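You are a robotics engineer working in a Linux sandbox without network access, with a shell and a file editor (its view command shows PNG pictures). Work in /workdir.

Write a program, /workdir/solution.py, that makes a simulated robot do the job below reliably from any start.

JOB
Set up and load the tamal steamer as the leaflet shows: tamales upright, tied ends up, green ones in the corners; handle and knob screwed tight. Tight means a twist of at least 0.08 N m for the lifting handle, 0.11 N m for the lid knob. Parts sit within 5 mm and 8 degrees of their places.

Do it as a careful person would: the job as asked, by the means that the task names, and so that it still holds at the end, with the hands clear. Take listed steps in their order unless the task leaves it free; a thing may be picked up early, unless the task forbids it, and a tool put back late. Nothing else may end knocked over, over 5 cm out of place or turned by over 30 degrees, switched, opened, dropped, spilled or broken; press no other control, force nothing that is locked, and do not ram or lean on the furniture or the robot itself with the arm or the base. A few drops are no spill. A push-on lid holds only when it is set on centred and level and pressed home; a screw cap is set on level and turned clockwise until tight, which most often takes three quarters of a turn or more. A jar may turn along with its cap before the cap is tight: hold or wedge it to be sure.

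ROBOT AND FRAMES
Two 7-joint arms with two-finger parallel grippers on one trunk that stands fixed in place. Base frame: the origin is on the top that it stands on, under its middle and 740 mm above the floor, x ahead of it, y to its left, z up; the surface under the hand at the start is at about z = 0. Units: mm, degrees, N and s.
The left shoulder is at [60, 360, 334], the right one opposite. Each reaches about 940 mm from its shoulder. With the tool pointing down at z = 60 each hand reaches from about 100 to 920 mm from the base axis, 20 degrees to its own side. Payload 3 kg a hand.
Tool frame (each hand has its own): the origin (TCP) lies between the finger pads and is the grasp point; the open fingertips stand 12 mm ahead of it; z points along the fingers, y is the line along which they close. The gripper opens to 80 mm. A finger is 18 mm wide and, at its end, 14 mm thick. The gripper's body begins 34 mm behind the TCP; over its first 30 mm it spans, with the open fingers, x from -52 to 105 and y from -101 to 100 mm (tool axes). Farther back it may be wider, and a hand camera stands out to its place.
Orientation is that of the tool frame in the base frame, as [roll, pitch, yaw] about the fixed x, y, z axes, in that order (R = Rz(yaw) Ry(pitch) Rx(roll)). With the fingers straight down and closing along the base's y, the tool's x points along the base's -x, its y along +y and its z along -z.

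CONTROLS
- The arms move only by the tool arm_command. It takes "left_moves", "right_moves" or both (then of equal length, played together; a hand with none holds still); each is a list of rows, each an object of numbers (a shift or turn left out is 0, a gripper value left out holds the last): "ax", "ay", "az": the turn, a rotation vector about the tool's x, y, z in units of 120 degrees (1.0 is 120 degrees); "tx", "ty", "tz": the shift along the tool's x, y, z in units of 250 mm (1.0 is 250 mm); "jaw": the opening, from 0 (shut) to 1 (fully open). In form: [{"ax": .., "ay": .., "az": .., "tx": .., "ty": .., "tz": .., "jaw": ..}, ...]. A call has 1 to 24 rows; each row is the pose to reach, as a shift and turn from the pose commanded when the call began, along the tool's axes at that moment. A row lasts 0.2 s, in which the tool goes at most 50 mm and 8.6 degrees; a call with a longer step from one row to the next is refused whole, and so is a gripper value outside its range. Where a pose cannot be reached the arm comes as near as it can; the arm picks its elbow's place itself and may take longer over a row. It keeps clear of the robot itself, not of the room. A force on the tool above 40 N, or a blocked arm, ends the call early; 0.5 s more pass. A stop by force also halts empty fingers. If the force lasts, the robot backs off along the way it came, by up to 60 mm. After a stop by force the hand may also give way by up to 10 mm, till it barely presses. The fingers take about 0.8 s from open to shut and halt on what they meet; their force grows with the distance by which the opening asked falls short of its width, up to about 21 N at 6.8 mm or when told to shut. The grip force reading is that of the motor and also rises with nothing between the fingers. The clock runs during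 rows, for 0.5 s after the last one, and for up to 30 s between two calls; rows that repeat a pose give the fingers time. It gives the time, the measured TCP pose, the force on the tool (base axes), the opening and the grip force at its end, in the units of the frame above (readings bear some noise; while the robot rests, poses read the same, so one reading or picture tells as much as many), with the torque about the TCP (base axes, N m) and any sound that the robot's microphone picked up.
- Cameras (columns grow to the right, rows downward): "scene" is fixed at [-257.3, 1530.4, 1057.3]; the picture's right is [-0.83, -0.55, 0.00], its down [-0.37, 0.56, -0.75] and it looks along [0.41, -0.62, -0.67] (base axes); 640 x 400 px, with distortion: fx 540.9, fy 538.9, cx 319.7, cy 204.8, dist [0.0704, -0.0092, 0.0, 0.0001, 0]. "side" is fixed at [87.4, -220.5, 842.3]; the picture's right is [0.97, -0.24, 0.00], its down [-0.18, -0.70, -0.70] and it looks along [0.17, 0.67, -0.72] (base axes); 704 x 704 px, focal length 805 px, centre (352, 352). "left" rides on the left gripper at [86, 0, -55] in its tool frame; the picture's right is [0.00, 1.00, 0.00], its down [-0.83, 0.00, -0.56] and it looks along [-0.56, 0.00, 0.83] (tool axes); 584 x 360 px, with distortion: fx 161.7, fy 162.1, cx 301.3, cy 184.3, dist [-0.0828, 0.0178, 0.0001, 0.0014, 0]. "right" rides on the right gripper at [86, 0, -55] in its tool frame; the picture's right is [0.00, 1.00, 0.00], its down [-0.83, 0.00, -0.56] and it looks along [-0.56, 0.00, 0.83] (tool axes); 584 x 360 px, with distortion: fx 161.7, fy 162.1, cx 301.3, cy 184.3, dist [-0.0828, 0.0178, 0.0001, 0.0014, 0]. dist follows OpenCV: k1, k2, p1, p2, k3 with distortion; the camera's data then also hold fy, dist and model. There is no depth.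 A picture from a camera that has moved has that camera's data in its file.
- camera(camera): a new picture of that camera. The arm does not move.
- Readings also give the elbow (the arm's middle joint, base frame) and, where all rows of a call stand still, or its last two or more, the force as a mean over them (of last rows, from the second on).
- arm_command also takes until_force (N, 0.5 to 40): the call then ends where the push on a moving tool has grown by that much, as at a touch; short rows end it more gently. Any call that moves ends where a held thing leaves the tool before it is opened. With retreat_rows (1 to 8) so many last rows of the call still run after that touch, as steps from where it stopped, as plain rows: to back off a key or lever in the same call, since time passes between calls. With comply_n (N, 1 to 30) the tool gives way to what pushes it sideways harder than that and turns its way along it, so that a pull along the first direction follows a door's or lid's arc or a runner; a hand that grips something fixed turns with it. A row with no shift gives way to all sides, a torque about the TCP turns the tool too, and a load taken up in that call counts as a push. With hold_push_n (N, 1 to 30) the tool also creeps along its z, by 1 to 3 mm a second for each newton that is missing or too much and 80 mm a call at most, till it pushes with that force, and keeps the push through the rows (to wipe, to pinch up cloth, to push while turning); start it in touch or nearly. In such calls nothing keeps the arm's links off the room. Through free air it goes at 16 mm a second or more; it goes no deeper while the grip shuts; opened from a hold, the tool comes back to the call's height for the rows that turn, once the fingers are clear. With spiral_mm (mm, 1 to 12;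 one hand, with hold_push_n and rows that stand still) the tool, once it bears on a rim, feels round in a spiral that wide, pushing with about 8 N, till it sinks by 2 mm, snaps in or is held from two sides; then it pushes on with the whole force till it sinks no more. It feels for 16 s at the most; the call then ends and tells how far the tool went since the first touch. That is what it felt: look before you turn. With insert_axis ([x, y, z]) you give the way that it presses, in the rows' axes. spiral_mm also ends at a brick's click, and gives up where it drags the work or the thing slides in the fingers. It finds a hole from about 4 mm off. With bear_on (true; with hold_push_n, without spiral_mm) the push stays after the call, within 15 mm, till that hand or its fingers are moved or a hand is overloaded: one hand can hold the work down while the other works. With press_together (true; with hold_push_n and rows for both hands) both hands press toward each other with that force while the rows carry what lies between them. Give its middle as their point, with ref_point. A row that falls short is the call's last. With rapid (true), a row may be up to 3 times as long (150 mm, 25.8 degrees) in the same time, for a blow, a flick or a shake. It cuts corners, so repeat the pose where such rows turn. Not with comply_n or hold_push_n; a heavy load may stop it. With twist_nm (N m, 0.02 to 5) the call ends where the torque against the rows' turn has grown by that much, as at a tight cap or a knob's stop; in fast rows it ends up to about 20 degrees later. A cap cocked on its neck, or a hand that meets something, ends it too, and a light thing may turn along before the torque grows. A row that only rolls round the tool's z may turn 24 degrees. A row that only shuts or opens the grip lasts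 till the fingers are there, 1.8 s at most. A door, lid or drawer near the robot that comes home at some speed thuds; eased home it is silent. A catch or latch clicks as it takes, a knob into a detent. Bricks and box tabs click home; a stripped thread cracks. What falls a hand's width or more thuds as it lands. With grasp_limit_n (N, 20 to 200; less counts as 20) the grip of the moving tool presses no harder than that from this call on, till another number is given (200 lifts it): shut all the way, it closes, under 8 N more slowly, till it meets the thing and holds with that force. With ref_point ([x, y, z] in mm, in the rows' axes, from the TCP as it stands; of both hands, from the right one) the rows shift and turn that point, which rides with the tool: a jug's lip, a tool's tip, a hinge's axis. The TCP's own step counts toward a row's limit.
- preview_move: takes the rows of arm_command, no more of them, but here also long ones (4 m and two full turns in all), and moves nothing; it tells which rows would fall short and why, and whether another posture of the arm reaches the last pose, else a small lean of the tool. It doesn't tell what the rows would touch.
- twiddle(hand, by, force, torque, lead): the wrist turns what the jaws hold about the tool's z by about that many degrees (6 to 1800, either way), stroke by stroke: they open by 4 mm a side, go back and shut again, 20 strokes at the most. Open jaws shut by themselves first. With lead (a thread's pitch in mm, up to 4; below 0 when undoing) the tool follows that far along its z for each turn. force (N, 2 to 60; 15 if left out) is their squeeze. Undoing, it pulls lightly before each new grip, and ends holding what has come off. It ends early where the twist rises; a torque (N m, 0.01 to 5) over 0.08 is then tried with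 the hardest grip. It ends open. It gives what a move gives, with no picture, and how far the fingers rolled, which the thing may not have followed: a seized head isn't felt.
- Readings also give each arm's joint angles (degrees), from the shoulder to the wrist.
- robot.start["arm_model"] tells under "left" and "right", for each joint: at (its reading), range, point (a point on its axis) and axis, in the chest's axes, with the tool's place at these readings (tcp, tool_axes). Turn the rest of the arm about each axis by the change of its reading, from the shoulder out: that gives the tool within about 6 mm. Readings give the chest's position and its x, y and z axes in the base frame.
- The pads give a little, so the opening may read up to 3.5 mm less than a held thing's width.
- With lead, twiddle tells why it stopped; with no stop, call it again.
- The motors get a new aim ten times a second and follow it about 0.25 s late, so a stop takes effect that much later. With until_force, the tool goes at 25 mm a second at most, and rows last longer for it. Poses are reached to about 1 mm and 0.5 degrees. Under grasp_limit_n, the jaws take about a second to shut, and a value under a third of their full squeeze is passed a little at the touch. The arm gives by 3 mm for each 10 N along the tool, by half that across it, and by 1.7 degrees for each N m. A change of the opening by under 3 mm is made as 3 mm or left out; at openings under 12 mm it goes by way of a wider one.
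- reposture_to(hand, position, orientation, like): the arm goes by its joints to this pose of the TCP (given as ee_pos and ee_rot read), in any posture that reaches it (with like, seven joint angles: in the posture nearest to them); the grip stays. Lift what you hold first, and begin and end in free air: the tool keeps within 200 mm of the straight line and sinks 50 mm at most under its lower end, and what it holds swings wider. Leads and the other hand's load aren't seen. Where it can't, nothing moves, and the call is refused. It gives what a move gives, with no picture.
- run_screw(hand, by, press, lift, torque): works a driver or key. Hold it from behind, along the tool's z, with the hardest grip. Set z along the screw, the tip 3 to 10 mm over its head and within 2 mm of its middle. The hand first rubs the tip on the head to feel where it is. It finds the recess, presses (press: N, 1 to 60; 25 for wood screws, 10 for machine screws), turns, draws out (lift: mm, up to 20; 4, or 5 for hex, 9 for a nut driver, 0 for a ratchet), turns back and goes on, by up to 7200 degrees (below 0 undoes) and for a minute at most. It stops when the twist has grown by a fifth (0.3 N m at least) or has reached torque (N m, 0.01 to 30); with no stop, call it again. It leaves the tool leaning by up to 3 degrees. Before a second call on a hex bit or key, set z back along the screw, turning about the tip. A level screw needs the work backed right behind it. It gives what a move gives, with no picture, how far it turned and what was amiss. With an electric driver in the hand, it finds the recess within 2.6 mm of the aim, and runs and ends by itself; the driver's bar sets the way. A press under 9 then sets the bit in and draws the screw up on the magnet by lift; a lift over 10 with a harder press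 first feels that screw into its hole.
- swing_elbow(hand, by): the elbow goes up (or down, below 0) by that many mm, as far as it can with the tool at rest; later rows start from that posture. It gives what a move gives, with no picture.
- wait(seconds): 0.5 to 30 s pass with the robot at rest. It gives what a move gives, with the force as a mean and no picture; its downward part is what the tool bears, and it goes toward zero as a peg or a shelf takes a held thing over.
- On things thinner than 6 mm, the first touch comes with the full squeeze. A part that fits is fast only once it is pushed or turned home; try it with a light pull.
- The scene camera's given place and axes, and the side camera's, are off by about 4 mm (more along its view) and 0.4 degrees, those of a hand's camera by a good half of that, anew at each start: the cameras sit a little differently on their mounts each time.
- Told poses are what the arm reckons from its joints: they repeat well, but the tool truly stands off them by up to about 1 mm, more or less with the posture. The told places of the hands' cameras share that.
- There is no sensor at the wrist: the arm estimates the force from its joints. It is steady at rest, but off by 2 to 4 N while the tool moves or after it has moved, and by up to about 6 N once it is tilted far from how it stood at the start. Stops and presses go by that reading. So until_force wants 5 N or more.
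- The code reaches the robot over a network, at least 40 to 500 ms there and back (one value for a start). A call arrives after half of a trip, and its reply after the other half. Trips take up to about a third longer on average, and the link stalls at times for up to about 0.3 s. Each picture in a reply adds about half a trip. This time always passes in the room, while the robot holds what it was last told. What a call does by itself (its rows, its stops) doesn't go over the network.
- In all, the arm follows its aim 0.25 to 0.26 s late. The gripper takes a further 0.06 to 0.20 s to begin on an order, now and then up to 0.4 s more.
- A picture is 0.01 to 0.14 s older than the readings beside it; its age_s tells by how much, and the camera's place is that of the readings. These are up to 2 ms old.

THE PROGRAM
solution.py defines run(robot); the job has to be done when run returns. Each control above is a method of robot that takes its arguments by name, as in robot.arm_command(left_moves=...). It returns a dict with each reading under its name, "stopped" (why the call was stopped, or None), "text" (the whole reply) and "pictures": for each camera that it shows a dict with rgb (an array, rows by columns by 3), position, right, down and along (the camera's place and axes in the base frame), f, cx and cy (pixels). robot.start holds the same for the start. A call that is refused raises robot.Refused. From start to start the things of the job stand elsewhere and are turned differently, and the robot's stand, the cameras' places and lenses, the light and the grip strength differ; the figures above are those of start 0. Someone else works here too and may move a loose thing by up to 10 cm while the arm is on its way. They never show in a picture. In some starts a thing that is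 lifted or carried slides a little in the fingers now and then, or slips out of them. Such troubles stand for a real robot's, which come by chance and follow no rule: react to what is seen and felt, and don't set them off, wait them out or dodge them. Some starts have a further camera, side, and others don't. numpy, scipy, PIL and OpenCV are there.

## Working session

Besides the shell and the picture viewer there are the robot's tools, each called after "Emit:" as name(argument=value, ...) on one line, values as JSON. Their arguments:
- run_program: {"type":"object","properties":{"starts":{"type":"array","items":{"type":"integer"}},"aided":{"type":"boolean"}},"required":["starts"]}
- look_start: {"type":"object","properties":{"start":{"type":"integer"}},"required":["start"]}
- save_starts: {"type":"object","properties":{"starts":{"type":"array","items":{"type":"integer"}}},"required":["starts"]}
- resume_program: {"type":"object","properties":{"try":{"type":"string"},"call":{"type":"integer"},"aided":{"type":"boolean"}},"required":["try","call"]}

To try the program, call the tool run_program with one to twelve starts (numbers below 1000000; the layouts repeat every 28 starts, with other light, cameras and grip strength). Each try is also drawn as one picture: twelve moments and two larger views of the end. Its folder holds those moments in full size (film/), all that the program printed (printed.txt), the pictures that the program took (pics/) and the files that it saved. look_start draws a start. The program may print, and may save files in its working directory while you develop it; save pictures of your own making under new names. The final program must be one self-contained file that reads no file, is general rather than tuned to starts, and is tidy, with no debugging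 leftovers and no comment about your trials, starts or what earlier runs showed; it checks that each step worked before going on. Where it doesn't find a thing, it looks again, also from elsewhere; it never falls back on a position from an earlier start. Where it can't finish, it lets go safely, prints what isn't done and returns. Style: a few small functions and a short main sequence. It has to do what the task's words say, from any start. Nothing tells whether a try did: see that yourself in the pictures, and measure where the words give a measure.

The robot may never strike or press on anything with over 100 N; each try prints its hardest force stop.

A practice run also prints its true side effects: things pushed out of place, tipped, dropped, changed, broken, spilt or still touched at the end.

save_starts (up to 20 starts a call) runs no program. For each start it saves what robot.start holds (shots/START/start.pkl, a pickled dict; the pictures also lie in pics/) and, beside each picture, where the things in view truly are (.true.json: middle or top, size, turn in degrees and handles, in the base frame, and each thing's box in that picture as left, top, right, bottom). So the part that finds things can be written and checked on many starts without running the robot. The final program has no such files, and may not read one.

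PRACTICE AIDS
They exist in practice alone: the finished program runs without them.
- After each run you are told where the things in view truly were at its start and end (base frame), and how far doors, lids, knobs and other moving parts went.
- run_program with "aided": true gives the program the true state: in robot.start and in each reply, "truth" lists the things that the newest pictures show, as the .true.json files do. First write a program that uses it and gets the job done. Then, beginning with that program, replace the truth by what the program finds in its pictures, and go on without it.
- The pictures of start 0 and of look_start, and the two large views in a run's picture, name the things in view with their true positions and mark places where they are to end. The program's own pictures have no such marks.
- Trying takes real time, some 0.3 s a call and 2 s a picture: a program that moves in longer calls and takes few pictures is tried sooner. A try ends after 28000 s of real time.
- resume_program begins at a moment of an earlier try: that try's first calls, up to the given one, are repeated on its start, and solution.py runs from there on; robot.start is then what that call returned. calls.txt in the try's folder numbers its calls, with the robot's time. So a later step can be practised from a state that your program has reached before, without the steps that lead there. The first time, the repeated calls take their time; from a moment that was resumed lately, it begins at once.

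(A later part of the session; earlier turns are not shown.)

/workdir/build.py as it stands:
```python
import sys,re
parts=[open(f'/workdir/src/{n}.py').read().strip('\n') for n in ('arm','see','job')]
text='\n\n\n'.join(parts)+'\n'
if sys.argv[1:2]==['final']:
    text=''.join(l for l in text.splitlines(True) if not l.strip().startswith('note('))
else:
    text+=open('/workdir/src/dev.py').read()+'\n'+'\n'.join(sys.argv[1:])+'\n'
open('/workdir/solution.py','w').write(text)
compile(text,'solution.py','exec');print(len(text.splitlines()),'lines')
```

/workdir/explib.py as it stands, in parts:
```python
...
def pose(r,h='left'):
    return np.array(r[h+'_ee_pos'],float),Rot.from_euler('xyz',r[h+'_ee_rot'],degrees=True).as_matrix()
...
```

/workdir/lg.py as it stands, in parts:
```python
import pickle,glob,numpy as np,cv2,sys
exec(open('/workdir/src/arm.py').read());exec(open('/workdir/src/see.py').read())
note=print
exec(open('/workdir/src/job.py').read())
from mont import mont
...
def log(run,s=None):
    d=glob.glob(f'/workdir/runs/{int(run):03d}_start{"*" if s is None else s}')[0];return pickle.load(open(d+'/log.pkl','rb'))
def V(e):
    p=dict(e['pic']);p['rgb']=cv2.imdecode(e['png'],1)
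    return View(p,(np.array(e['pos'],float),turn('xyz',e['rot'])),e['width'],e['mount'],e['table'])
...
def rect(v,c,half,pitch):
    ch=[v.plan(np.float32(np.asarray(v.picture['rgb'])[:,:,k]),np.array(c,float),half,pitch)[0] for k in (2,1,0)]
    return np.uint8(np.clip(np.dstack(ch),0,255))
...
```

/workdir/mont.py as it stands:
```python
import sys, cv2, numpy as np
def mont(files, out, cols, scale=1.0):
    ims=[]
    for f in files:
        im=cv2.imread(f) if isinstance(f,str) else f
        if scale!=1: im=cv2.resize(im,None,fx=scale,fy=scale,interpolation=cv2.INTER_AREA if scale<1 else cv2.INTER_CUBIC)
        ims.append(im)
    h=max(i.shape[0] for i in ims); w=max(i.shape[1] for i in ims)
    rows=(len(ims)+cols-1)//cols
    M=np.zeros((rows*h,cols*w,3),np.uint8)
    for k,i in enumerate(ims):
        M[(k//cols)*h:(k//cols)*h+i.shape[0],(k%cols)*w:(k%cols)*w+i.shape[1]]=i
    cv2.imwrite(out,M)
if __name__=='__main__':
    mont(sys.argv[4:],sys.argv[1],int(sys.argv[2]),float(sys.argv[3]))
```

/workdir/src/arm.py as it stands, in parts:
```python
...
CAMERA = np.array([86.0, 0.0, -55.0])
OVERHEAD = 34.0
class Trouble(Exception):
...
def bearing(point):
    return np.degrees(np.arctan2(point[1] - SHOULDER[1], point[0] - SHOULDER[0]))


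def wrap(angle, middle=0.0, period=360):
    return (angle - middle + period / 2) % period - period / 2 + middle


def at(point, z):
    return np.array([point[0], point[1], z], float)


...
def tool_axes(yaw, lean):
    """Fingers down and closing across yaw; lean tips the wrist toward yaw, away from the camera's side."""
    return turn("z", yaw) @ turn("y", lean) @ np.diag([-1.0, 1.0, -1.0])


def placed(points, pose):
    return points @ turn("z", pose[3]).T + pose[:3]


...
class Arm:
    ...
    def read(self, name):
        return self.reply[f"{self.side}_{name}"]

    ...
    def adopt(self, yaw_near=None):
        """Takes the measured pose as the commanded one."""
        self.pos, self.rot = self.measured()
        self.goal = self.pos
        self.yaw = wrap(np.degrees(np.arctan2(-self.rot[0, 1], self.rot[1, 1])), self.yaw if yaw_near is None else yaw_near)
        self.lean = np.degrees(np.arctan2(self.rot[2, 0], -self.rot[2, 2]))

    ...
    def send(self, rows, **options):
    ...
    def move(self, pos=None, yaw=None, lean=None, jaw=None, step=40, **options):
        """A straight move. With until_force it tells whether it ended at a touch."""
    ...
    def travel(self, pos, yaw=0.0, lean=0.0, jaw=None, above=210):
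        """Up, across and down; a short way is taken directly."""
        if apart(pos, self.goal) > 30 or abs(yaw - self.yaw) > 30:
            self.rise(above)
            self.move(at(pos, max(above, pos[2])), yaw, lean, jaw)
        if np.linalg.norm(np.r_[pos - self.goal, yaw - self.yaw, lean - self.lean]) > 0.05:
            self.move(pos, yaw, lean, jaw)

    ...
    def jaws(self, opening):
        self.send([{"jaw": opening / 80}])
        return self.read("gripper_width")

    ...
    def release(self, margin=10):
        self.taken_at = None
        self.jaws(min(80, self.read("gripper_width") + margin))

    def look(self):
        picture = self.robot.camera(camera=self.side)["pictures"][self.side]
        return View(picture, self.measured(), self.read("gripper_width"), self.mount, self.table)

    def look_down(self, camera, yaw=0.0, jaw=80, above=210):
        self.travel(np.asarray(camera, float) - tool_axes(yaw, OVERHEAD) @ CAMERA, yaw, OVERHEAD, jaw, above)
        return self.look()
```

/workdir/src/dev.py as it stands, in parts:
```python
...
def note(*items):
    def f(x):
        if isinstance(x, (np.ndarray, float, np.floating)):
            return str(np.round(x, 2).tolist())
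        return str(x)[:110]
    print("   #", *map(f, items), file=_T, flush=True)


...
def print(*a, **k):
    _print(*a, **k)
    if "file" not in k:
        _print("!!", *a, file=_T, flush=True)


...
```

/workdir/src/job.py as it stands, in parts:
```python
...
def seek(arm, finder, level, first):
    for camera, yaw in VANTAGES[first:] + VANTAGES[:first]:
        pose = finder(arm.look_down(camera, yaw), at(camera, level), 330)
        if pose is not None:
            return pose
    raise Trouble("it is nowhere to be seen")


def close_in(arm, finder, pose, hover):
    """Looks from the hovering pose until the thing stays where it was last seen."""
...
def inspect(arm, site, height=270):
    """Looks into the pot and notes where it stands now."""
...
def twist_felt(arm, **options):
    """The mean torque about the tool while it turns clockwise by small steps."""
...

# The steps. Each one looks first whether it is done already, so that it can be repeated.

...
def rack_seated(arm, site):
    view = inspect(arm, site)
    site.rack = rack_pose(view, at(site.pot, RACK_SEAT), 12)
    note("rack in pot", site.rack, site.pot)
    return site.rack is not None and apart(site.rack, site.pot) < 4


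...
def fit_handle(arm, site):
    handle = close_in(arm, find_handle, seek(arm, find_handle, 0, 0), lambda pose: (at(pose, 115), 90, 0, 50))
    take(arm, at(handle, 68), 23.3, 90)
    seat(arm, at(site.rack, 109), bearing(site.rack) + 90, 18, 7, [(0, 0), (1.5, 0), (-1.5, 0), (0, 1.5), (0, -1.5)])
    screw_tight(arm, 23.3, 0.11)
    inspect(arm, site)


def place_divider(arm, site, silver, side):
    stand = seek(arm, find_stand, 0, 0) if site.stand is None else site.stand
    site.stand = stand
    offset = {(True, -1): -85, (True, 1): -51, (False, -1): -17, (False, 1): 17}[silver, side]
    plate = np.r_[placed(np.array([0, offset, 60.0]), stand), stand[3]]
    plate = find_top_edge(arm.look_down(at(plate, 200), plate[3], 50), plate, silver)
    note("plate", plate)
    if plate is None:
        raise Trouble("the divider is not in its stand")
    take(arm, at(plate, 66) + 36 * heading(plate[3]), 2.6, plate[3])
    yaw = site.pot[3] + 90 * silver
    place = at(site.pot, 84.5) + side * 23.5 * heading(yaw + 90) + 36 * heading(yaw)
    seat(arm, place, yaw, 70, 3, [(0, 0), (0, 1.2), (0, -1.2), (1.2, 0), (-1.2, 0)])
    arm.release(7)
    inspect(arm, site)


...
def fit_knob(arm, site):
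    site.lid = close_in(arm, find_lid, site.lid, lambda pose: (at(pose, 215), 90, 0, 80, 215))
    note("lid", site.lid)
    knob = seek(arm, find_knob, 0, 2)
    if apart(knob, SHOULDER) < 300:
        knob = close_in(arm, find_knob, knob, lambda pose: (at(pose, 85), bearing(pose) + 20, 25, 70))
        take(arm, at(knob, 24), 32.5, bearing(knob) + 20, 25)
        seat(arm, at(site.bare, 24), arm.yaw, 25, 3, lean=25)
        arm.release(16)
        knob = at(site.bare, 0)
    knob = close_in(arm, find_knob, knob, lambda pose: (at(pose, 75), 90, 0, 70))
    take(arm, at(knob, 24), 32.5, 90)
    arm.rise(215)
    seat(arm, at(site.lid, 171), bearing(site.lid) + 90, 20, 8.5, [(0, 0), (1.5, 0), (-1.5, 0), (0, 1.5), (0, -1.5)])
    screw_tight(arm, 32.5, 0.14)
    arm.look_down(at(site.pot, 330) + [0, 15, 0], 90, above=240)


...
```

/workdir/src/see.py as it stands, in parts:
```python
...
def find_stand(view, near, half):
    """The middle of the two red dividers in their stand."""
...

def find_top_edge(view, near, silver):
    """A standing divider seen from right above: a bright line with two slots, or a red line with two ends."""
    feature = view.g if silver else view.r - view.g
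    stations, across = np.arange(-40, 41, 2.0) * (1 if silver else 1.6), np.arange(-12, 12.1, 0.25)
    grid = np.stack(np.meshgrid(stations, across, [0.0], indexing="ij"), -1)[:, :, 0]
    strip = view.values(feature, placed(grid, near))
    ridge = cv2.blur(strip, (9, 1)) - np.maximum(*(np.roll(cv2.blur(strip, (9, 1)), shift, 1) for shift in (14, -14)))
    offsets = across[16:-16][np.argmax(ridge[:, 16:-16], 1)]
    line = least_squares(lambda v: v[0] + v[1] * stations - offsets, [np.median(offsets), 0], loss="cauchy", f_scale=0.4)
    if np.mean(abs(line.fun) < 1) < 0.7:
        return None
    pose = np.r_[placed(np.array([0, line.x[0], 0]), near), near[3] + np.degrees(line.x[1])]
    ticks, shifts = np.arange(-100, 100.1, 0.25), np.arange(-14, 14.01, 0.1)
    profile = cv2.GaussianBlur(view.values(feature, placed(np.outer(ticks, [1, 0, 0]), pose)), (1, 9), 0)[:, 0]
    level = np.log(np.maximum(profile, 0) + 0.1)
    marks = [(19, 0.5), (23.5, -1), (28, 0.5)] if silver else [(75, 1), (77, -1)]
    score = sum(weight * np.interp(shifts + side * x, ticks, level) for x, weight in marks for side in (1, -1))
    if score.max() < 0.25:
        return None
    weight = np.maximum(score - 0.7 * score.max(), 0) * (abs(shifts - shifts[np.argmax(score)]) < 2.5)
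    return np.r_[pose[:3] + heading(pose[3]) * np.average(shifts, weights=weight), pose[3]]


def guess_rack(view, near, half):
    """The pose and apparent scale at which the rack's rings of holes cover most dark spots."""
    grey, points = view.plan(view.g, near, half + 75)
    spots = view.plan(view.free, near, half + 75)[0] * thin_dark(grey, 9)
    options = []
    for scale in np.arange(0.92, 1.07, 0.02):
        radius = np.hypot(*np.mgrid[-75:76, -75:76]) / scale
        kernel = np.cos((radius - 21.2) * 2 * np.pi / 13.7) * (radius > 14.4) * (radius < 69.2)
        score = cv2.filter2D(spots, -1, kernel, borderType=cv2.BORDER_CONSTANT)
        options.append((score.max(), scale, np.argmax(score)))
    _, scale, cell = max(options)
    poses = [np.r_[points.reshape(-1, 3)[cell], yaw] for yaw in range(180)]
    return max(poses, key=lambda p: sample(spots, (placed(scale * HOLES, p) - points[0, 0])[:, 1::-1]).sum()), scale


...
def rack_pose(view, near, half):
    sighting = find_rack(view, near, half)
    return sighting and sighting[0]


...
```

View /workdir/v/a.png

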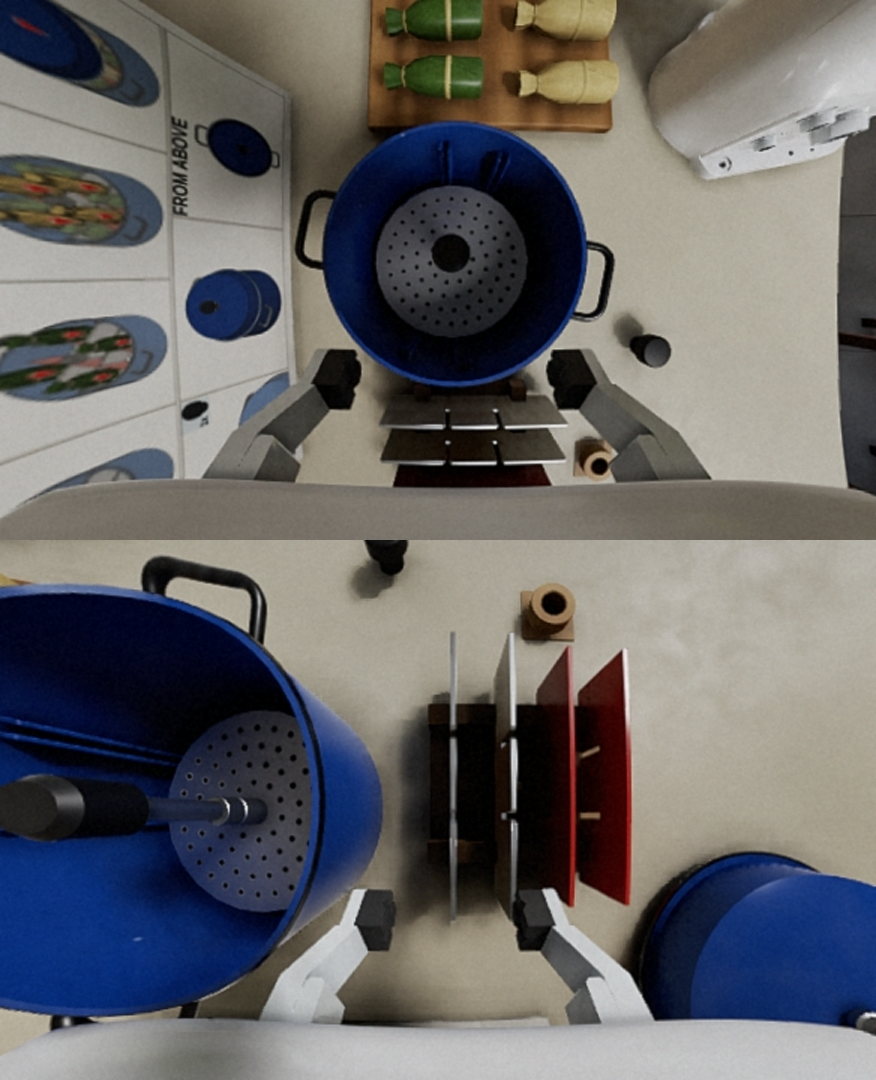

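```bash
cd /workdir && cat > t7.py <<'EOF'
from lg import *
L=log(23,0);v=V(L[-1]);st=find_stand(V(L[-2]),np.array([330,800,0]),330);print(st, find_stand(v,st,60))
near=np.r_[placed(np.array([0,-85,60.]),st),st[3]];print(near)
im=rect(v,near[:3],100,0.25);cv2.imwrite('v/a.png',im[:,300:500].transpose(1,0,2))
import inspect as I
src=open('src/see.py').read();a=src.index('def find_top_edge');b=src.index('def guess_rack')
exec(src[a:b].replace('    if np.mean(abs(line','    print(offsets,line.x)\n    if np.mean(abs(line').replace('    if score.max()','    print(score.max(),shifts[np.argmax(score)],profile[280:520:4].round(2))\n    if score.max()'))
print(find_top_edge(v,near,True))
EOF
python3 t7.py
```

```text
[363.58 785.16   0.    -0.11] [341.26 786.29   0.     0.38]
[363.41 700.16  60.    -0.11]
[1.   1.   1.   1.   1.   1.25 1.25 1.   1.   1.   1.   1.   1.   0.75 0.75 0.75 0.75 0.75 0.75 0.75 0.75 0.75 0.75 1.   1.   1.25 1.25 1.25 1.5  1.   1.   1.   1.25 1.25 1.25 1.   0.75 0.75 1.
 1.   1.  ] [0.98 0.  ]
0.058296032249926924 13.9999999999999 [0.79 0.79 0.77 0.75 0.75 0.76 0.74 0.74 0.73 0.73 0.73 0.73 0.74 0.74 0.74 0.75 0.75 0.75 0.76 0.76 0.75 0.75 0.74 0.75 0.75 0.73 0.69 0.57 0.45 0.46 0.5  0.51 0.52 0.57 0.61 0.64 0.68 0.68 0.66
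 0.66 0.66 0.66 0.64 0.63 0.63 0.62 0.62 0.62 0.61 0.61 0.61 0.61 0.6  0.59 0.57 0.56 0.55 0.54 0.52 0.51]
None
```

View /workdir/v/a.png

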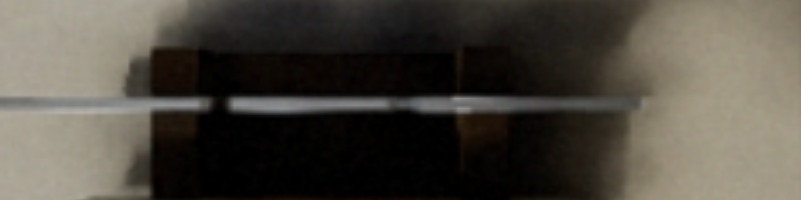

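```bash
cd /workdir && python3 - <<'EOF'
a=open('src/arm.py').read()
a=a.replace('''    def look_down(self, camera, yaw=0.0, jaw=80, above=210):
        self.travel(np.asarray(camera, float) - tool_axes(yaw, OVERHEAD) @ CAMERA, yaw, OVERHEAD, jaw, above)
''','''    def look_down(self, camera, yaw=0.0, above=210):
        self.travel(*overhead(camera, yaw), above)
''')
a=a.replace('''def placed(points''','''def overhead(camera, yaw):
    """The tool's pose and opening with which the hand camera looks straight down from that point."""
    return np.asarray(camera, float) - tool_axes(yaw, OVERHEAD) @ CAMERA, yaw, OVERHEAD, 80


def placed(points''')
open('src/arm.py','w').write(a)
j=open('src/job.py').read()
j=j.replace('''    stand = seek(arm, find_stand, 0, 0) if site.stand is None else site.stand
    site.stand = stand
''','''    if site.stand is None:
        site.stand = close_in(arm, find_stand, seek(arm, find_stand, 0, 0), lambda pose: overhead(at(pose, 250), 0))
    stand = site.stand
''').replace("arm.look_down(at(plate, 200), plate[3], 50)","arm.look_down(at(plate, 200), plate[3])")
open('src/job.py','w').write(j)
EOF
cat > x1.py <<'EOF'
STEPS=[STEPS[0],STEPS[1],STEPS[-2],STEPS[-1]]
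def screw_tight(arm, width, torque):
    centre, start = arm.goal, bearing(arm.goal) + 90
    for n in range(7):
        stopped = arm.send([{"az": 15 * k / 120} for k in range(1, 17)], hold_push_n=12, twist_nm=0.25)
        if stopped or n in (0,6):
            for k in range(3):
                arm.send([{"az": 3 / 120}]+[{"az": 6 / 120}]*8, hold_push_n=12)
            if n==0 or k: 
                r=arm.robot.wait(seconds=1);note('wait',r['left_torque'],r['left_force'])
            note('nudges',twist_felt(arm,hold_push_n=12))
        arm.send([{"tz": -3 / 250}])
        arm.release()
        if stopped or n in (0,6):
            for k in range(2):
                arm.send([{"az": 3 / 120}]+[{"az": 6 / 120}]*8)
        arm.adopt(start - 130)
        arm.move(at(centre, 173.5), start, 0)
        arm.jaws(0)
    arm.release()
EOF
python3 build.py "$(cat x1.py)"
```

```text
943 lines
```

Emit:
run_program(starts=[0,3], aided=true)

```text
start 0: the program ran to its end; ended at 349 s after 173 calls; force stops 0; side effects: none; picture: runs/024_start0/film.png
truly, at the start (base frame, mm): tamal steamer pot middle [358.0, 552.0, 49.0], turned -101.0 degrees; steaming rack middle [178.0, 944.0, 25.0], turned -111.0 degrees; silver divider middle [340.0, 734.0, 33.0], turned 0.0 degrees; red divider middle [340.0, 802.0, 33.0], turned 0.0 degrees; silver divider middle [340.0, 700.0, 33.0], turned 0.0 degrees; red divider middle [340.0, 768.0, 33.0], turned 0.0 degrees; banana-leaf tamal middle [378.0, 365.0, 28.0], turned -93.0 degrees; banana-leaf tamal middle [379.0, 300.0, 28.0], turned -88.0 degrees; banana-leaf tamal middle [380.0, 227.0, 28.0], turned -91.0 degrees; banana-leaf tamal middle [380.0, 161.0, 28.0], turned -86.0 degrees; corn-husk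 tamal middle [243.0, 369.0, 28.0], turned -87.0 degrees; corn-husk tamal middle [244.0, 295.0, 28.0], turned -92.0 degrees; corn-husk tamal middle [245.0, 228.0, 28.0], turned -89.0 degrees; corn-husk tamal middle [245.0, 153.0, 28.0], turned -94.0 degrees; domed steamer lid middle [491.0, 951.0, 34.0], turned -107.0 degrees; lifting handle middle [195.0, 780.0, 39.0], turned -90.0 degrees
truly, at the end (base frame, mm): tamal steamer pot middle [359.0, 553.0, 49.0], turned -102.0 degrees; steaming rack middle [360.0, 552.0, 29.0], turned -111.0 degrees; silver divider middle [340.0, 734.0, 33.0], turned 0.0 degrees; red divider middle [340.0, 802.0, 33.0], turned 0.0 degrees; silver divider middle [340.0, 700.0, 33.0], turned 0.0 degrees; red divider middle [340.0, 768.0, 33.0], turned 0.0 degrees; banana-leaf tamal middle [378.0, 365.0, 28.0], turned -93.0 degrees; banana-leaf tamal middle [379.0, 300.0, 28.0], turned -88.0 degrees; banana-leaf tamal middle [380.0, 227.0, 28.0], turned -91.0 degrees; banana-leaf tamal middle [380.0, 161.0, 28.0], turned -86.0 degrees; corn-husk tamal middle [243.0, 369.0, 28.0], turned -87.0 degrees; corn-husk tamal middle [244.0, 295.0, 28.0], turned -92.0 degrees; corn-husk tamal middle [245.0, 228.0, 28.0], turned -89.0 degrees; corn-husk tamal middle [245.0, 153.0, 28.0], turned -94.0 degrees; domed steamer lid middle [359.0, 554.0, 124.0], turned -62.0 degrees; lifting handle middle [195.0, 780.0, 39.0], turned -90.0 degrees
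The steamer is set up and loaded.

start 3: the program ran to its end; ended at 304 s after 168 calls; force stops 0; side effects: none; picture: runs/024_start3/film.png
truly, at the start (base frame, mm): tamal steamer pot middle [356.0, 555.0, 49.0], turned -88.0 degrees; steaming rack middle [220.0, 939.0, 25.0], turned -105.0 degrees; silver divider middle [340.0, 734.0, 33.0], turned 0.0 degrees; red divider middle [340.0, 802.0, 33.0], turned 0.0 degrees; silver divider middle [340.0, 700.0, 33.0], turned 0.0 degrees; red divider middle [340.0, 768.0, 33.0], turned 0.0 degrees; banana-leaf tamal middle [409.0, 369.0, 28.0], turned -95.0 degrees; banana-leaf tamal middle [407.0, 304.0, 28.0], turned -90.0 degrees; banana-leaf tamal middle [405.0, 231.0, 28.0], turned -93.0 degrees; banana-leaf tamal middle [403.0, 165.0, 28.0], turned -88.0 degrees; corn-husk tamal middle [274.0, 378.0, 28.0], turned -89.0 degrees; corn-husk tamal middle [272.0, 304.0, 28.0], turned -94.0 degrees; corn-husk tamal middle [270.0, 237.0, 28.0], turned -91.0 degrees; corn-husk tamal middle [268.0, 163.0, 28.0], turned -96.0 degrees; domed steamer lid middle [449.0, 933.0, 34.0], turned -95.0 degrees; lifting handle middle [195.0, 780.0, 39.0], turned -90.0 degrees
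truly, at the end (base frame, mm): tamal steamer pot middle [357.0, 554.0, 49.0], turned -100.0 degrees; steaming rack middle [360.0, 552.0, 29.0], turned -124.0 degrees; silver divider middle [340.0, 734.0, 33.0], turned 0.0 degrees; red divider middle [340.0, 802.0, 33.0], turned 0.0 degrees; silver divider middle [340.0, 700.0, 33.0], turned 0.0 degrees; red divider middle [340.0, 768.0, 33.0], turned 0.0 degrees; banana-leaf tamal middle [409.0, 369.0, 28.0], turned -95.0 degrees; banana-leaf tamal middle [407.0, 304.0, 28.0], turned -90.0 degrees; banana-leaf tamal middle [405.0, 231.0, 28.0], turned -93.0 degrees; banana-leaf tamal middle [403.0, 165.0, 28.0], turned -88.0 degrees; corn-husk tamal middle [274.0, 378.0, 28.0], turned -89.0 degrees; corn-husk tamal middle [272.0, 304.0, 28.0], turned -94.0 degrees; corn-husk tamal middle [270.0, 237.0, 28.0], turned -91.0 degrees; corn-husk tamal middle [268.0, 163.0, 28.0], turned -96.0 degrees; domed steamer lid middle [356.0, 553.0, 124.0], turned 178.0 degrees; lifting handle middle [195.0, 780.0, 39.0], turned -90.0 degrees
The steamer is set up and loaded.
```

```bash
cd /workdir && sed -n '/== place_lid/,$p' runs/024_start0/trace.txt | grep -v "travel<\|twist_felt" | sed 's/ q [-0-9,]*//; s/the commanded pose.*//' | cut -c1-170 | head -90
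```

```text
== place_lid
   look 12
   look 13
107 l lower<grip n5 490.3,951.5,71.4 y-0 l-0 F 1.8,1.8,1.7 T 0.05 w 27.5 0.1
108 l jaws<grip n1 490.3,951.4,71.2 y-0 l-0 F 2.1,1.9,1.8 T 0.05 w 5.4 20.8
110 l place_lid n4 490.0,951.0,224.9 y-0 l-0 F 2.0,-0.3,-2.8 T -0.05 w 5.4 21.3
120 l lower<seat n24 358.0,552.0,165.1 y-0 l0 F 0.1,1.2,-1.7 T -0.1 w 5.4 21.0
121 l lower<seat n2 357.9,551.9,161.3 y-0 l0 F 0.3,0.8,-2.0 T -0.27 w 5.4 20.8 stopped in row 2 (left hand): the force on the tool changed by as much as was asked; 
122 l lower<seat n1 358.8,552.5,161.1 y-0 l0 F -0.2,0.3,0.6 T -0.15 w 5.4 21.0
123 l jaws<release n1 358.8,552.4,160.2 y-0 l0 F 0.1,0.4,0.4 T -0.06 w 21.4 0.0
   look 14
   # lid [359.53, 553.5, 90.0, 0.0] [358.39, 552.25, 0.0, -11.07]
== fit_knob
   look 15
   # lid [359.39, 553.02, 90.0, 0.0]
   look 16
   look 17
143 l lower<grip n5 147.1,647.9,23.9 y90 l-0 F 1.8,-0.2,0.8 T -0.17 w 54.7 0.1
145 l jaws<grip n1 147.5,647.8,23.8 y90 l-0 F 1.8,-0.3,1.0 T -0.19 w 32.6 21.4
148 l fit_knob n5 146.9,647.4,214.8 y90 l0 F -1.3,0.8,-0.6 T -0.17 w 32.6 20.9
153 l lower<seat n8 358.5,553.0,174.7 y123 l-0 F 0.9,0.5,2.8 T -0.14 w 32.6 21.4 stopped in row 8 (left hand): the force on the tool changed by as much as was asked; 
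154 l lower<seat n2 358.6,553.0,174.7 y123 l-0 F 1.4,0.8,1.6 T -0.1 w 32.6 20.9 stopped in row 2 (left hand): the force on the tool changed by as much as was asked; 
158 l screw_tight<fit_knob n16 359.1,552.8,173.9 y-117 l0 F -2.5,-3.4,11.2 T -0.02 w 32.6 20.9
161 l screw_tight<fit_knob n9 359.2,552.9,173.9 y-123 l0 F -5.6,-2.1,13.3 T -0.06 w 32.6 20.8
163 l screw_tight<fit_knob n9 359.2,552.9,173.9 y-129 l0 F -5.0,-0.3,10.9 T -0.19 w 32.6 20.7
166 l screw_tight<fit_knob n9 359.2,553.0,173.8 y-135 l0 F -5.2,-2.2,13.0 T -0.05 w 32.6 20.4
   # wait [-0.24, 0.24, -0.06] [-5.1, -1.8, 12.7]
   # nudges -0.07
176 l screw_tight<fit_knob n1 359.4,553.1,173.6 y-159 l0 F -2.1,-0.5,1.5 T 0.01 w 32.6 21.2
177 l jaws<release n1 359.2,553.2,172.9 y-159 l0 F -0.3,-0.5,-0.8 T -0.06 w 42.5 0.0
179 l screw_tight<fit_knob n9 359.0,553.4,172.7 y-165 l0 F 0.0,-1.5,-0.4 T 0.04 w 42.5 0.0
182 l screw_tight<fit_knob n9 359.0,553.3,172.6 y-171 l0 F -0.7,-0.2,0.1 T -0.02 w 42.5 0.2
187 l screw_tight<fit_knob n24 358.9,553.5,172.6 y5 l-0 F -0.4,2.4,-0.5 T -0.17 w 42.5 0.1
191 l screw_tight<fit_knob n16 358.8,553.0,173.5 y123 l-0 F 1.4,-0.2,1.2 T 0.11 w 42.5 0.1
192 l jaws<screw_tight n1 358.8,553.0,173.5 y123 l-0 F 1.2,0.1,1.7 T 0.04 w 32.6 20.9
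196 l screw_tight<fit_knob n16 359.2,553.0,173.1 y-117 l-0 F -3.6,0.7,11.6 T -0.23 w 32.6 21.2
197 l screw_tight<fit_knob n1 359.3,553.0,173.1 y-117 l-0 F -0.5,1.4,3.9 T -0.23 w 32.6 21.1
198 l jaws<release n1 359.1,553.1,171.6 y-117 l-0 F 0.4,1.2,1.4 T -0.08 w 42.5 0.0
204 l screw_tight<fit_knob n24 358.5,553.2,172.5 y58 l-0 F 0.6,-0.1,-1.0 T -0.19 w 42.5 0.1
206 l screw_tight<fit_knob n9 358.1,553.0,173.6 y123 l0 F 0.2,0.4,0.2 T -0.11 w 42.5 0.1
208 l jaws<screw_tight n1 358.1,552.9,173.7 y123 l0 F 0.2,0.6,0.5 T 0.0 w 32.6 20.7
212 l screw_tight<fit_knob n16 359.4,553.2,172.8 y-117 l-0 F -3.6,-1.6,12.1 T -0.23 w 32.6 21.1
212 l screw_tight<fit_knob n1 359.2,553.1,172.8 y-117 l-0 F 1.2,1.4,3.9 T -0.23 w 32.6 21.0
214 l jaws<release n1 358.2,552.6,171.9 y-117 l-0 F 0.7,0.6,1.9 T -0.03 w 42.5 0.0
219 l screw_tight<fit_knob n24 358.6,553.3,172.9 y63 l-0 F 1.5,2.1,-1.0 T -0.1 w 42.5 0.0
222 l screw_tight<fit_knob n8 358.4,553.4,174.3 y123 l-0 F 0.9,-0.4,-0.3 T -0.05 w 42.5 0.1
223 l jaws<screw_tight n1 358.6,553.2,173.5 y123 l-0 F 0.7,0.4,0.4 T -0.09 w 32.6 20.6
227 l screw_tight<fit_knob n16 358.8,553.5,172.7 y-118 l-0 F -4.1,-1.3,10.8 T 0.02 w 32.6 20.8
228 l screw_tight<fit_knob n1 358.8,553.5,172.7 y-118 l-0 F -1.1,0.1,2.9 T 0.01 w 32.6 20.9
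229 l jaws<release n1 359.0,553.3,171.6 y-118 l-0 F 0.4,1.1,-0.1 T 0.13 w 42.5 0.0
235 l screw_tight<fit_knob n24 358.8,553.3,173.8 y58 l-0 F -0.4,1.8,0.1 T -0.09 w 42.5 0.0
237 l screw_tight<fit_knob n9 358.4,553.1,173.8 y123 l-0 F 0.5,0.2,0.0 T -0.1 w 42.5 0.2
239 l jaws<screw_tight n1 358.3,553.1,173.7 y123 l-0 F 0.3,0.2,0.3 T 0.02 w 32.3 21.1
241 l screw_tight<fit_knob n16 359.3,554.2,173.3 y22 l-0 F 0.2,0.0,0.9 T -0.13 w 32.6 20.8 stopped in row 8 (left hand): the torque grew by the amount asked; 
244 l screw_tight<fit_knob n9 360.1,554.2,173.0 y17 l-0 F -0.8,1.0,11.9 T 0.12 w 32.6 20.7
246 l screw_tight<fit_knob n9 360.8,554.4,172.2 y11 l-1 F -0.8,1.3,10.5 T 0.18 w 32.6 21.3
249 l screw_tight<fit_knob n9 360.9,554.3,171.7 y5 l-0 F 0.0,-0.7,10.6 T 0.1 w 32.6 21.1
   # wait [0.05, 0.19, 0.1] [-0.4, -0.8, 10.4]
   # nudges 0.24
258 l screw_tight<fit_knob n1 360.4,553.5,168.5 y-20 l-0 F 0.3,1.8,3.9 T 0.11 w 32.6 20.4
260 l jaws<release n1 359.2,553.8,167.4 y-20 l0 F 2.5,2.3,0.2 T -0.09 w 42.5 0.0
262 l screw_tight<fit_knob n9 360.0,553.8,167.3 y-26 l0 F 2.4,0.8,-1.1 T -0.18 w 42.5 0.1
265 l screw_tight<fit_knob n9 359.9,553.9,167.1 y-32 l0 F 2.5,1.0,-0.3 T -0.19 w 42.5 0.1
270 l screw_tight<fit_knob n21 358.6,553.3,174.2 y123 l0 F 0.7,0.4,2.4 T 0.04 w 42.5 0.0
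271 l jaws<screw_tight n1 358.5,553.3,174.0 y123 l0 F 0.7,0.0,2.2 T 0.06 w 32.3 20.6
277 l screw_tight<fit_knob n16 360.1,553.3,169.0 y-108 l0 F -0.6,0.1,1.2 T -0.05 w 32.3 20.9 stopped in row 16 (left hand): the torque grew by the amount asked; 
279 l screw_tight<fit_knob n9 360.7,554.5,168.7 y-113 l0 F -0.6,-0.3,11.3 T 0.3 w 32.3 20.9
282 l screw_tight<fit_knob n9 360.7,554.3,168.2 y-119 l1 F 0.2,-0.6,11.7 T 0.23 w 32.3 21.7
284 l screw_tight<fit_knob n9 361.2,554.8,167.5 y-125 l1 F -0.5,-1.1,13.0 T 0.32 w 32.6 20.9
   # wait [-0.1, 0.23, 0.29] [-0.5, -1.1, 12.8]
   # nudges 0.19
294 l screw_tight<fit_knob n1 361.5,554.0,165.7 y-150 l1 F 2.6,3.0,3.9 T 0.04 w 32.6 21.3
295 l jaws<release n1 360.3,553.3,164.7 y-150 l1 F 2.6,2.0,1.9 T -0.11 w 42.5 0.1
298 l screw_tight<fit_knob n9 360.3,553.4,164.7 y-156 l1 F 2.0,2.6,1.5 T -0.1 w 42.5 0.1
300 l screw_tight<fit_knob n9 360.2,553.4,164.5 y-162 l1 F 2.7,2.2,1.9 T -0.02 w 42.5 0.0
306 l screw_tight<fit_knob n24 359.3,553.6,169.8 y18 l0 F 1.8,2.5,-0.2 T -0.11 w 42.5 0.1
309 l screw_tight<fit_knob n14 358.5,553.1,173.4 y123 l0 F 0.2,0.2,0.1 T 0.0 w 42.5 0.1
311 l jaws<screw_tight n1 358.5,553.1,173.4 y123 l0 F -0.1,0.1,0.5 T 0.0 w 32.3 20.3
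314 l screw_tight<fit_knob n16 359.6,554.7,171.1 y54 l-0 F -0.5,0.5,0.8 T -0.05 w 32.6 20.9 stopped in row 6 (left hand): the torque grew by the amount asked; 
316 l screw_tight<fit_knob n9 361.0,554.9,170.5 y48 l-0 F -0.3,-0.7,12.2 T 0.25 w 32.6 20.8
319 l screw_tight<fit_knob n9 361.1,554.9,169.6 y42 l-0 F -0.1,-0.6,11.0 T 0.16 w 32.3 21.0
321 l screw_tight<fit_knob n9 361.4,555.0,168.9 y36 l-0 F 0.7,1.3,12.0 T 0.13 w 32.3 20.2
   # wait [-0.22, 0.13, 0.12] [0.9, 1.4, 12.1]
   # nudges 0.18
331 l screw_tight<fit_knob n1 359.9,554.1,167.3 y12 l-0 F 2.3,2.2,2.5 T -0.06 w 32.6 21.1
332 l jaws<release n1 359.9,554.1,167.3 y12 l-0 F 1.4,1.9,2.4 T -0.09 w 42.5 0.0
334 l screw_tight<fit_knob n9 359.8,554.2,167.1 y6 l-0 F 1.3,1.4,0.9 T -0.14 w 42.5 0.1
337 l screw_tight<fit_knob n9 359.7,554.1,166.8 y-0 l-0 F 0.8,0.1,-0.5 T 0.12 w 42.5 0.0
341 l screw_tight<fit_knob n17 358.8,553.7,173.3 y123 l-0 F 0.8,0.4,-0.6 T -0.05 w 42.5 0.0
343 l jaws<screw_tight n1 358.8,553.7,173.4 y123 l-0 F 0.9,0.5,-0.4 T -0.07 w 32.6 21.0
```

```bash
cd /workdir && sed -n '/== fit_knob/,$p' runs/024_start3/trace.txt | grep -v "travel<\|twist_felt" | sed 's/ q [-0-9,]*//; s/the commanded pose.*//' | grep -v "n24\|jaws<" | cut -c1-150 | head -64
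```

```text
== fit_knob
   look 14
   # lid [355.91, 552.48, 90.0, 0.0]
   look 15
   look 16
123 l lower<grip n5 124.9,695.7,23.7 y90 l-0 F -0.1,0.5,-0.2 T 0.08 w 54.0 0.2
127 l fit_knob n5 124.4,695.3,214.9 y90 l-0 F 0.7,0.1,-0.5 T -0.03 w 32.2 37.5
132 l lower<seat n8 356.4,553.1,175.2 y123 l-0 F -1.2,0.6,1.1 T -0.03 w 32.2 38.4 stopped in row 8 (left hand): the force on the tool changed by as mu
133 l lower<seat n2 356.2,553.0,175.2 y123 l-0 F -1.0,-0.3,1.7 T -0.07 w 32.2 38.5 stopped in row 2 (left hand): the force on the tool changed by as m
140 l screw_tight<fit_knob n16 357.5,554.0,174.3 y-117 l0 F 1.8,1.7,8.8 T -0.05 w 32.2 38.5
142 l screw_tight<fit_knob n9 357.6,553.9,174.3 y-123 l-0 F 1.6,0.1,12.7 T 0.06 w 32.2 37.8
144 l screw_tight<fit_knob n9 357.5,553.7,174.2 y-129 l-0 F 0.5,1.2,11.8 T 0.09 w 32.2 38.2
147 l screw_tight<fit_knob n9 357.5,553.7,174.2 y-135 l0 F 2.5,-1.3,10.7 T -0.07 w 32.2 38.1
   # wait [0.21, 0.12, -0.07] [2.4, -1.3, 10.7]
   # nudges -0.06
155 l screw_tight<fit_knob n1 357.1,553.5,174.1 y-159 l-0 F 1.2,0.4,5.5 T -0.07 w 32.2 38.3
159 l screw_tight<fit_knob n9 355.5,553.2,173.0 y-165 l-0 F 0.8,1.1,-0.6 T -0.07 w 42.2 0.0
162 l screw_tight<fit_knob n9 355.5,553.2,172.9 y-171 l-0 F 0.2,0.3,-0.9 T -0.04 w 42.2 0.0
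171 l screw_tight<fit_knob n16 356.5,552.9,173.1 y123 l0 F 0.7,0.6,1.1 T 0.02 w 42.2 0.1
176 l screw_tight<fit_knob n16 360.0,554.4,172.0 y-117 l-0 F 6.0,-1.3,12.8 T 0.03 w 32.2 38.4
177 l screw_tight<fit_knob n1 358.7,554.2,171.9 y-117 l-0 F 5.9,0.7,5.9 T 0.09 w 32.2 37.9
186 l screw_tight<fit_knob n9 355.0,552.2,171.9 y123 l-0 F -0.3,0.6,-0.3 T 0.04 w 42.1 0.2
191 l screw_tight<fit_knob n16 355.5,552.2,171.0 y-117 l-0 F -3.0,-2.0,10.0 T 0.07 w 32.1 38.1
192 l screw_tight<fit_knob n1 355.2,552.0,171.0 y-117 l0 F 1.2,1.3,2.3 T 0.06 w 32.1 38.3
201 l screw_tight<fit_knob n8 356.1,552.9,174.0 y123 l-0 F -1.1,0.1,-0.8 T -0.09 w 42.1 0.1
208 l screw_tight<fit_knob n16 357.9,554.4,173.2 y-117 l0 F 0.4,0.7,12.2 T 0.04 w 32.2 38.0
208 l screw_tight<fit_knob n1 357.4,553.7,173.1 y-117 l0 F 0.2,0.2,4.9 T 0.01 w 32.2 38.3
217 l screw_tight<fit_knob n8 355.4,553.4,173.8 y123 l-0 F -0.2,0.8,1.5 T 0.04 w 42.2 0.1
220 l screw_tight<fit_knob n16 357.0,553.4,172.8 y59 l-0 F -0.4,-0.5,0.5 T 0.09 w 32.2 37.6 stopped in row 5 (left hand): the torque grew by the amoun
222 l screw_tight<fit_knob n9 357.8,554.4,172.6 y53 l-0 F -2.4,-0.1,12.4 T 0.36 w 32.2 38.0
225 l screw_tight<fit_knob n9 357.8,554.5,172.2 y47 l-0 F 0.0,-1.9,10.8 T 0.38 w 32.2 38.5
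227 l screw_tight<fit_knob n9 357.7,554.1,171.8 y41 l-0 F -0.3,-0.5,12.8 T 0.32 w 32.2 38.0
   # wait [-0.01, 0.21, 0.29] [-0.2, -0.5, 12.6]
   # nudges 0.33
235 l screw_tight<fit_knob n1 357.4,554.4,171.2 y17 l-0 F 0.5,1.3,4.8 T 0.1 w 32.3 37.5
239 l screw_tight<fit_knob n9 357.1,553.1,168.8 y10 l-0 F -1.0,0.7,-0.5 T 0.0 w 42.4 0.1
242 l screw_tight<fit_knob n9 357.1,553.1,168.8 y4 l-0 F -1.4,0.0,-1.4 T 0.07 w 42.4 0.0
246 l screw_tight<fit_knob n16 356.1,553.1,173.8 y123 l-0 F -0.8,0.7,-0.4 T 0.02 w 42.4 0.2
248 l screw_tight<fit_knob n16 356.8,554.2,172.7 y115 l-0 F 0.2,0.2,-0.3 T 0.1 w 32.2 38.6 stopped in row 2 (left hand): the torque grew by the amount
250 l screw_tight<fit_knob n9 357.2,554.6,172.4 y109 l-0 F -3.0,-1.4,12.7 T 0.35 w 32.2 38.0
253 l screw_tight<fit_knob n9 357.2,554.8,172.0 y103 l-0 F -1.9,-3.2,12.4 T 0.13 w 32.3 38.0
255 l screw_tight<fit_knob n9 357.7,554.7,171.7 y97 l-0 F -1.6,-1.2,9.8 T 0.39 w 32.3 38.0
   # wait [0.19, -0.01, 0.38] [-1.5, -1.1, 9.8]
   # nudges 0.34
264 l screw_tight<fit_knob n1 357.4,554.7,171.1 y73 l-0 F 1.0,-0.2,5.1 T 0.23 w 32.3 38.1
267 l screw_tight<fit_knob n9 356.8,554.1,169.7 y67 l0 F -0.8,-0.1,0.4 T 0.06 w 42.4 0.1
270 l screw_tight<fit_knob n9 356.7,554.2,169.7 y61 l0 F -0.4,0.0,-0.3 T 0.0 w 42.4 0.1
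272 l screw_tight<fit_knob n9 356.5,552.9,173.3 y123 l-0 F -1.2,-0.8,-0.4 T -0.03 w 42.4 0.1
274 l screw_tight<fit_knob n16 356.7,553.3,171.8 y118 l-0 F 0.2,-0.3,0.4 T -0.08 w 32.2 37.9 stopped in row 2 (left hand): the torque grew by the amou
277 l screw_tight<fit_knob n9 357.5,554.1,171.2 y113 l-0 F -1.8,-1.6,10.7 T 0.32 w 32.2 37.7
279 l screw_tight<fit_knob n9 357.6,554.2,170.7 y106 l-0 F -3.4,-1.4,11.9 T 0.12 w 32.2 38.0
282 l screw_tight<fit_knob n9 357.8,554.4,170.1 y101 l-0 F -0.7,-1.0,13.2 T 0.21 w 32.1 37.6
   # wait [0.08, 0.05, 0.21] [-0.7, -1.0, 13.2]
   # nudges 0.25
290 l screw_tight<fit_knob n1 357.9,553.9,169.3 y76 l-0 F -0.9,-0.8,3.5 T 0.07 w 32.1 37.6
293 l screw_tight<fit_knob n9 357.1,553.5,167.4 y70 l-0 F 0.2,-0.6,1.8 T 0.13 w 42.1 0.1
296 l screw_tight<fit_knob n9 357.2,553.5,167.4 y64 l-0 F 0.4,0.1,1.6 T -0.01 w 42.1 0.0
298 l screw_tight<fit_knob n8 355.7,552.5,172.9 y123 l-0 F 0.0,0.0,-0.7 T 0.01 w 42.1 0.0
   look 17
!! The steamer is set up and loaded.
```

```bash
cd /workdir && python3 - <<'EOF'
j=open('src/job.py').read()
a=j.index('def screw_tight');b=j.index('# The steps.')
j=j[:a]+'''def stroke(arm, centre, yaw, width):
    """Grips, turns clockwise under a light press, lets go and turns back. Gives the torque that stopped the turn, if any."""
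    if abs(arm.jaws(0) - width) > 3.5:
        raise Trouble("the grip missed")
    stopped = arm.send([{"az": 15 * k / 120} for k in range(1, 16)], hold_push_n=12, twist_nm=0.25)
    torque = twist_felt(arm, hold_push_n=12) if stopped else 0.0
    arm.send([{"tz": -3.5 / 250}])
    arm.release()
    torque -= twist_felt(arm) if stopped else 0.0
    arm.adopt(yaw - 140)
    note("stroke", stopped, torque, arm.goal, arm.yaw)
    arm.move(centre, yaw, 0)
    return torque


'''+j[b:]
j=j.replace('''    screw_tight(arm, 23.3, 0.11)
    inspect(arm, site)
''','''    centre, yaw = at(arm.goal, 112), arm.yaw
    for _ in range(10):
        stroke(arm, centre, yaw, 23.3)
        before, site.rack = site.rack, rack_pose(arm.look(), site.rack, 12)
        note("rack", site.rack)
        if site.rack is None:
            raise Trouble("the rack was lost from sight")
        if abs(wrap(site.rack[3] - before[3], 0, 180)) > 25:
            break
    else:
        raise Trouble("it does not get tight")
    rack_seated(arm, site)
''')
j=j.replace('''    screw_tight(arm, 32.5, 0.14)
''','''    centre, yaw = at(arm.goal, 173.5), arm.yaw
    if not any(stroke(arm, centre, yaw, 32.5) > 0.16 for _ in range(10)):
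        raise Trouble("it does not get tight")
''')
open('src/job.py','w').write(j)
EOF
python3 build.py; cat > tv.sh <<'EOF'
#!/bin/bash
# tv.sh RUN_START from to  : compact trace view
f=$(ls -d /workdir/runs/$(printf %03d ${1%_*})_start${1#*_})/trace.txt
sed -n "/${2:-==}/,/${3:-ZZZ}/p" $f | grep -v "twist_felt" | sed 's/the commanded pose.*//; s/(left hand)//; s/the force on the tool changed by as much as was asked/touch/' | if [ -z "$Q" ]; then sed 's/ q [-0-9,]*//' | grep -v "travel<"; else cat; fi | cut -c1-190
EOF
chmod +x tv.sh
```

```text
932 lines
```

Emit:
run_program(starts=[0,6], aided=true)

```text
start 0: the program ran to its end; ended at 395 s after 218 calls; force stops 0; side effects: none; picture: runs/025_start0/film.png
truly, at the start (base frame, mm): tamal steamer pot middle [358.0, 552.0, 49.0], turned -101.0 degrees; steaming rack middle [178.0, 944.0, 25.0], turned -111.0 degrees; silver divider middle [340.0, 734.0, 33.0], turned 0.0 degrees; red divider middle [340.0, 802.0, 33.0], turned 0.0 degrees; silver divider middle [340.0, 700.0, 33.0], turned 0.0 degrees; red divider middle [340.0, 768.0, 33.0], turned 0.0 degrees; banana-leaf tamal middle [378.0, 365.0, 28.0], turned -93.0 degrees; banana-leaf tamal middle [379.0, 300.0, 28.0], turned -88.0 degrees; banana-leaf tamal middle [380.0, 227.0, 28.0], turned -91.0 degrees; banana-leaf tamal middle [380.0, 161.0, 28.0], turned -86.0 degrees; corn-husk tamal middle [243.0, 369.0, 28.0], turned -87.0 degrees; corn-husk tamal middle [244.0, 295.0, 28.0], turned -92.0 degrees; corn-husk tamal middle [245.0, 228.0, 28.0], turned -89.0 degrees; corn-husk tamal middle [245.0, 153.0, 28.0], turned -94.0 degrees; domed steamer lid middle [491.0, 951.0, 34.0], turned -107.0 degrees; lifting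 handle middle [195.0, 780.0, 39.0], turned -90.0 degrees
truly, at the end (base frame, mm): tamal steamer pot middle [358.0, 552.0, 49.0], turned -101.0 degrees; steaming rack middle [359.0, 554.0, 29.0], turned 147.0 degrees; silver divider middle [335.0, 557.0, 51.0], turned 79.0 degrees; red divider middle [363.0, 575.0, 51.0], turned -11.0 degrees; silver divider middle [381.0, 548.0, 51.0], turned 79.0 degrees; red divider middle [354.0, 529.0, 51.0], turned -11.0 degrees; banana-leaf tamal middle [378.0, 365.0, 28.0], turned -93.0 degrees; banana-leaf tamal middle [379.0, 300.0, 28.0], turned -88.0 degrees; banana-leaf tamal middle [380.0, 227.0, 28.0], turned -91.0 degrees; banana-leaf tamal middle [502.0, 120.0, 14.0], turned -133.0 degrees; corn-husk tamal middle [243.0, 369.0, 28.0], turned -87.0 degrees; corn-husk tamal middle [244.0, 295.0, 28.0], turned -92.0 degrees; corn-husk tamal middle [245.0, 228.0, 28.0], turned -89.0 degrees; corn-husk tamal middle [245.0, 153.0, 28.0], turned -94.0 degrees; domed steamer lid middle [491.0, 951.0, 34.0], turned -107.0 degrees; lifting handle middle [359.0, 554.0, 81.0], turned -160.0 degrees
Trouble: it slipped out of the fingers
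Not done: a green tamal, a green tamal, a green tamal, a green tamal, a corn tamal, a corn tamal, a corn tamal, a corn tamal, the lid, the knob

start 6: the program ran to its end; ended at 77 s after 35 calls; force stops 0; side effects: none; picture: runs/025_start6/film.png
truly, at the start (base frame, mm): tamal steamer pot middle [354.0, 587.0, 49.0], turned -90.0 degrees; steaming rack middle [268.0, 967.0, 25.0], turned -70.0 degrees; silver divider middle [340.0, 734.0, 33.0], turned 0.0 degrees; red divider middle [340.0, 802.0, 33.0], turned 0.0 degrees; silver divider middle [340.0, 700.0, 33.0], turned 0.0 degrees; red divider middle [340.0, 768.0, 33.0], turned 0.0 degrees; banana-leaf tamal middle [411.0, 335.0, 28.0], turned -115.0 degrees; banana-leaf tamal middle [386.0, 274.0, 28.0], turned -110.0 degrees; banana-leaf tamal middle [359.0, 207.0, 28.0], turned -113.0 degrees; banana-leaf tamal middle [334.0, 146.0, 28.0], turned -108.0 degrees; corn-husk tamal middle [288.0, 391.0, 28.0], turned -109.0 degrees; corn-husk tamal middle [260.0, 322.0, 28.0], turned -114.0 degrees; corn-husk tamal middle [234.0, 259.0, 28.0], turned -111.0 degrees; corn-husk tamal middle [206.0, 191.0, 28.0], turned -116.0 degrees; domed steamer lid middle [490.0, 952.0, 34.0], turned -97.0 degrees; lifting handle middle [195.0, 780.0, 39.0], turned -90.0 degrees
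truly, at the end (base frame, mm): tamal steamer pot middle [354.0, 587.0, 49.0], turned -90.0 degrees; steaming rack middle [270.0, 963.0, 25.0], turned -71.0 degrees; silver divider middle [340.0, 734.0, 33.0], turned 0.0 degrees; red divider middle [340.0, 802.0, 33.0], turned 0.0 degrees; silver divider middle [340.0, 700.0, 33.0], turned 0.0 degrees; red divider middle [340.0, 768.0, 33.0], turned 0.0 degrees; banana-leaf tamal middle [411.0, 335.0, 28.0], turned -115.0 degrees; banana-leaf tamal middle [386.0, 274.0, 28.0], turned -110.0 degrees; banana-leaf tamal middle [359.0, 207.0, 28.0], turned -113.0 degrees; banana-leaf tamal middle [334.0, 146.0, 28.0], turned -108.0 degrees; corn-husk tamal middle [288.0, 391.0, 28.0], turned -109.0 degrees; corn-husk tamal middle [260.0, 322.0, 28.0], turned -114.0 degrees; corn-husk tamal middle [234.0, 259.0, 28.0], turned -111.0 degrees; corn-husk tamal middle [206.0, 191.0, 28.0], turned -116.0 degrees; domed steamer lid middle [490.0, 952.0, 34.0], turned -97.0 degrees; lifting handle middle [195.0, 780.0, 39.0], turned -90.0 degrees
Trouble: it slipped out of the fingers
Not done: the rack, the lifting handle, a silver divider, a silver divider, a red divider, a red divider, a green tamal, a green tamal, a green tamal, a green tamal, a corn tamal, a corn tamal, a corn tamal, a corn tamal, the lid, the knob
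```

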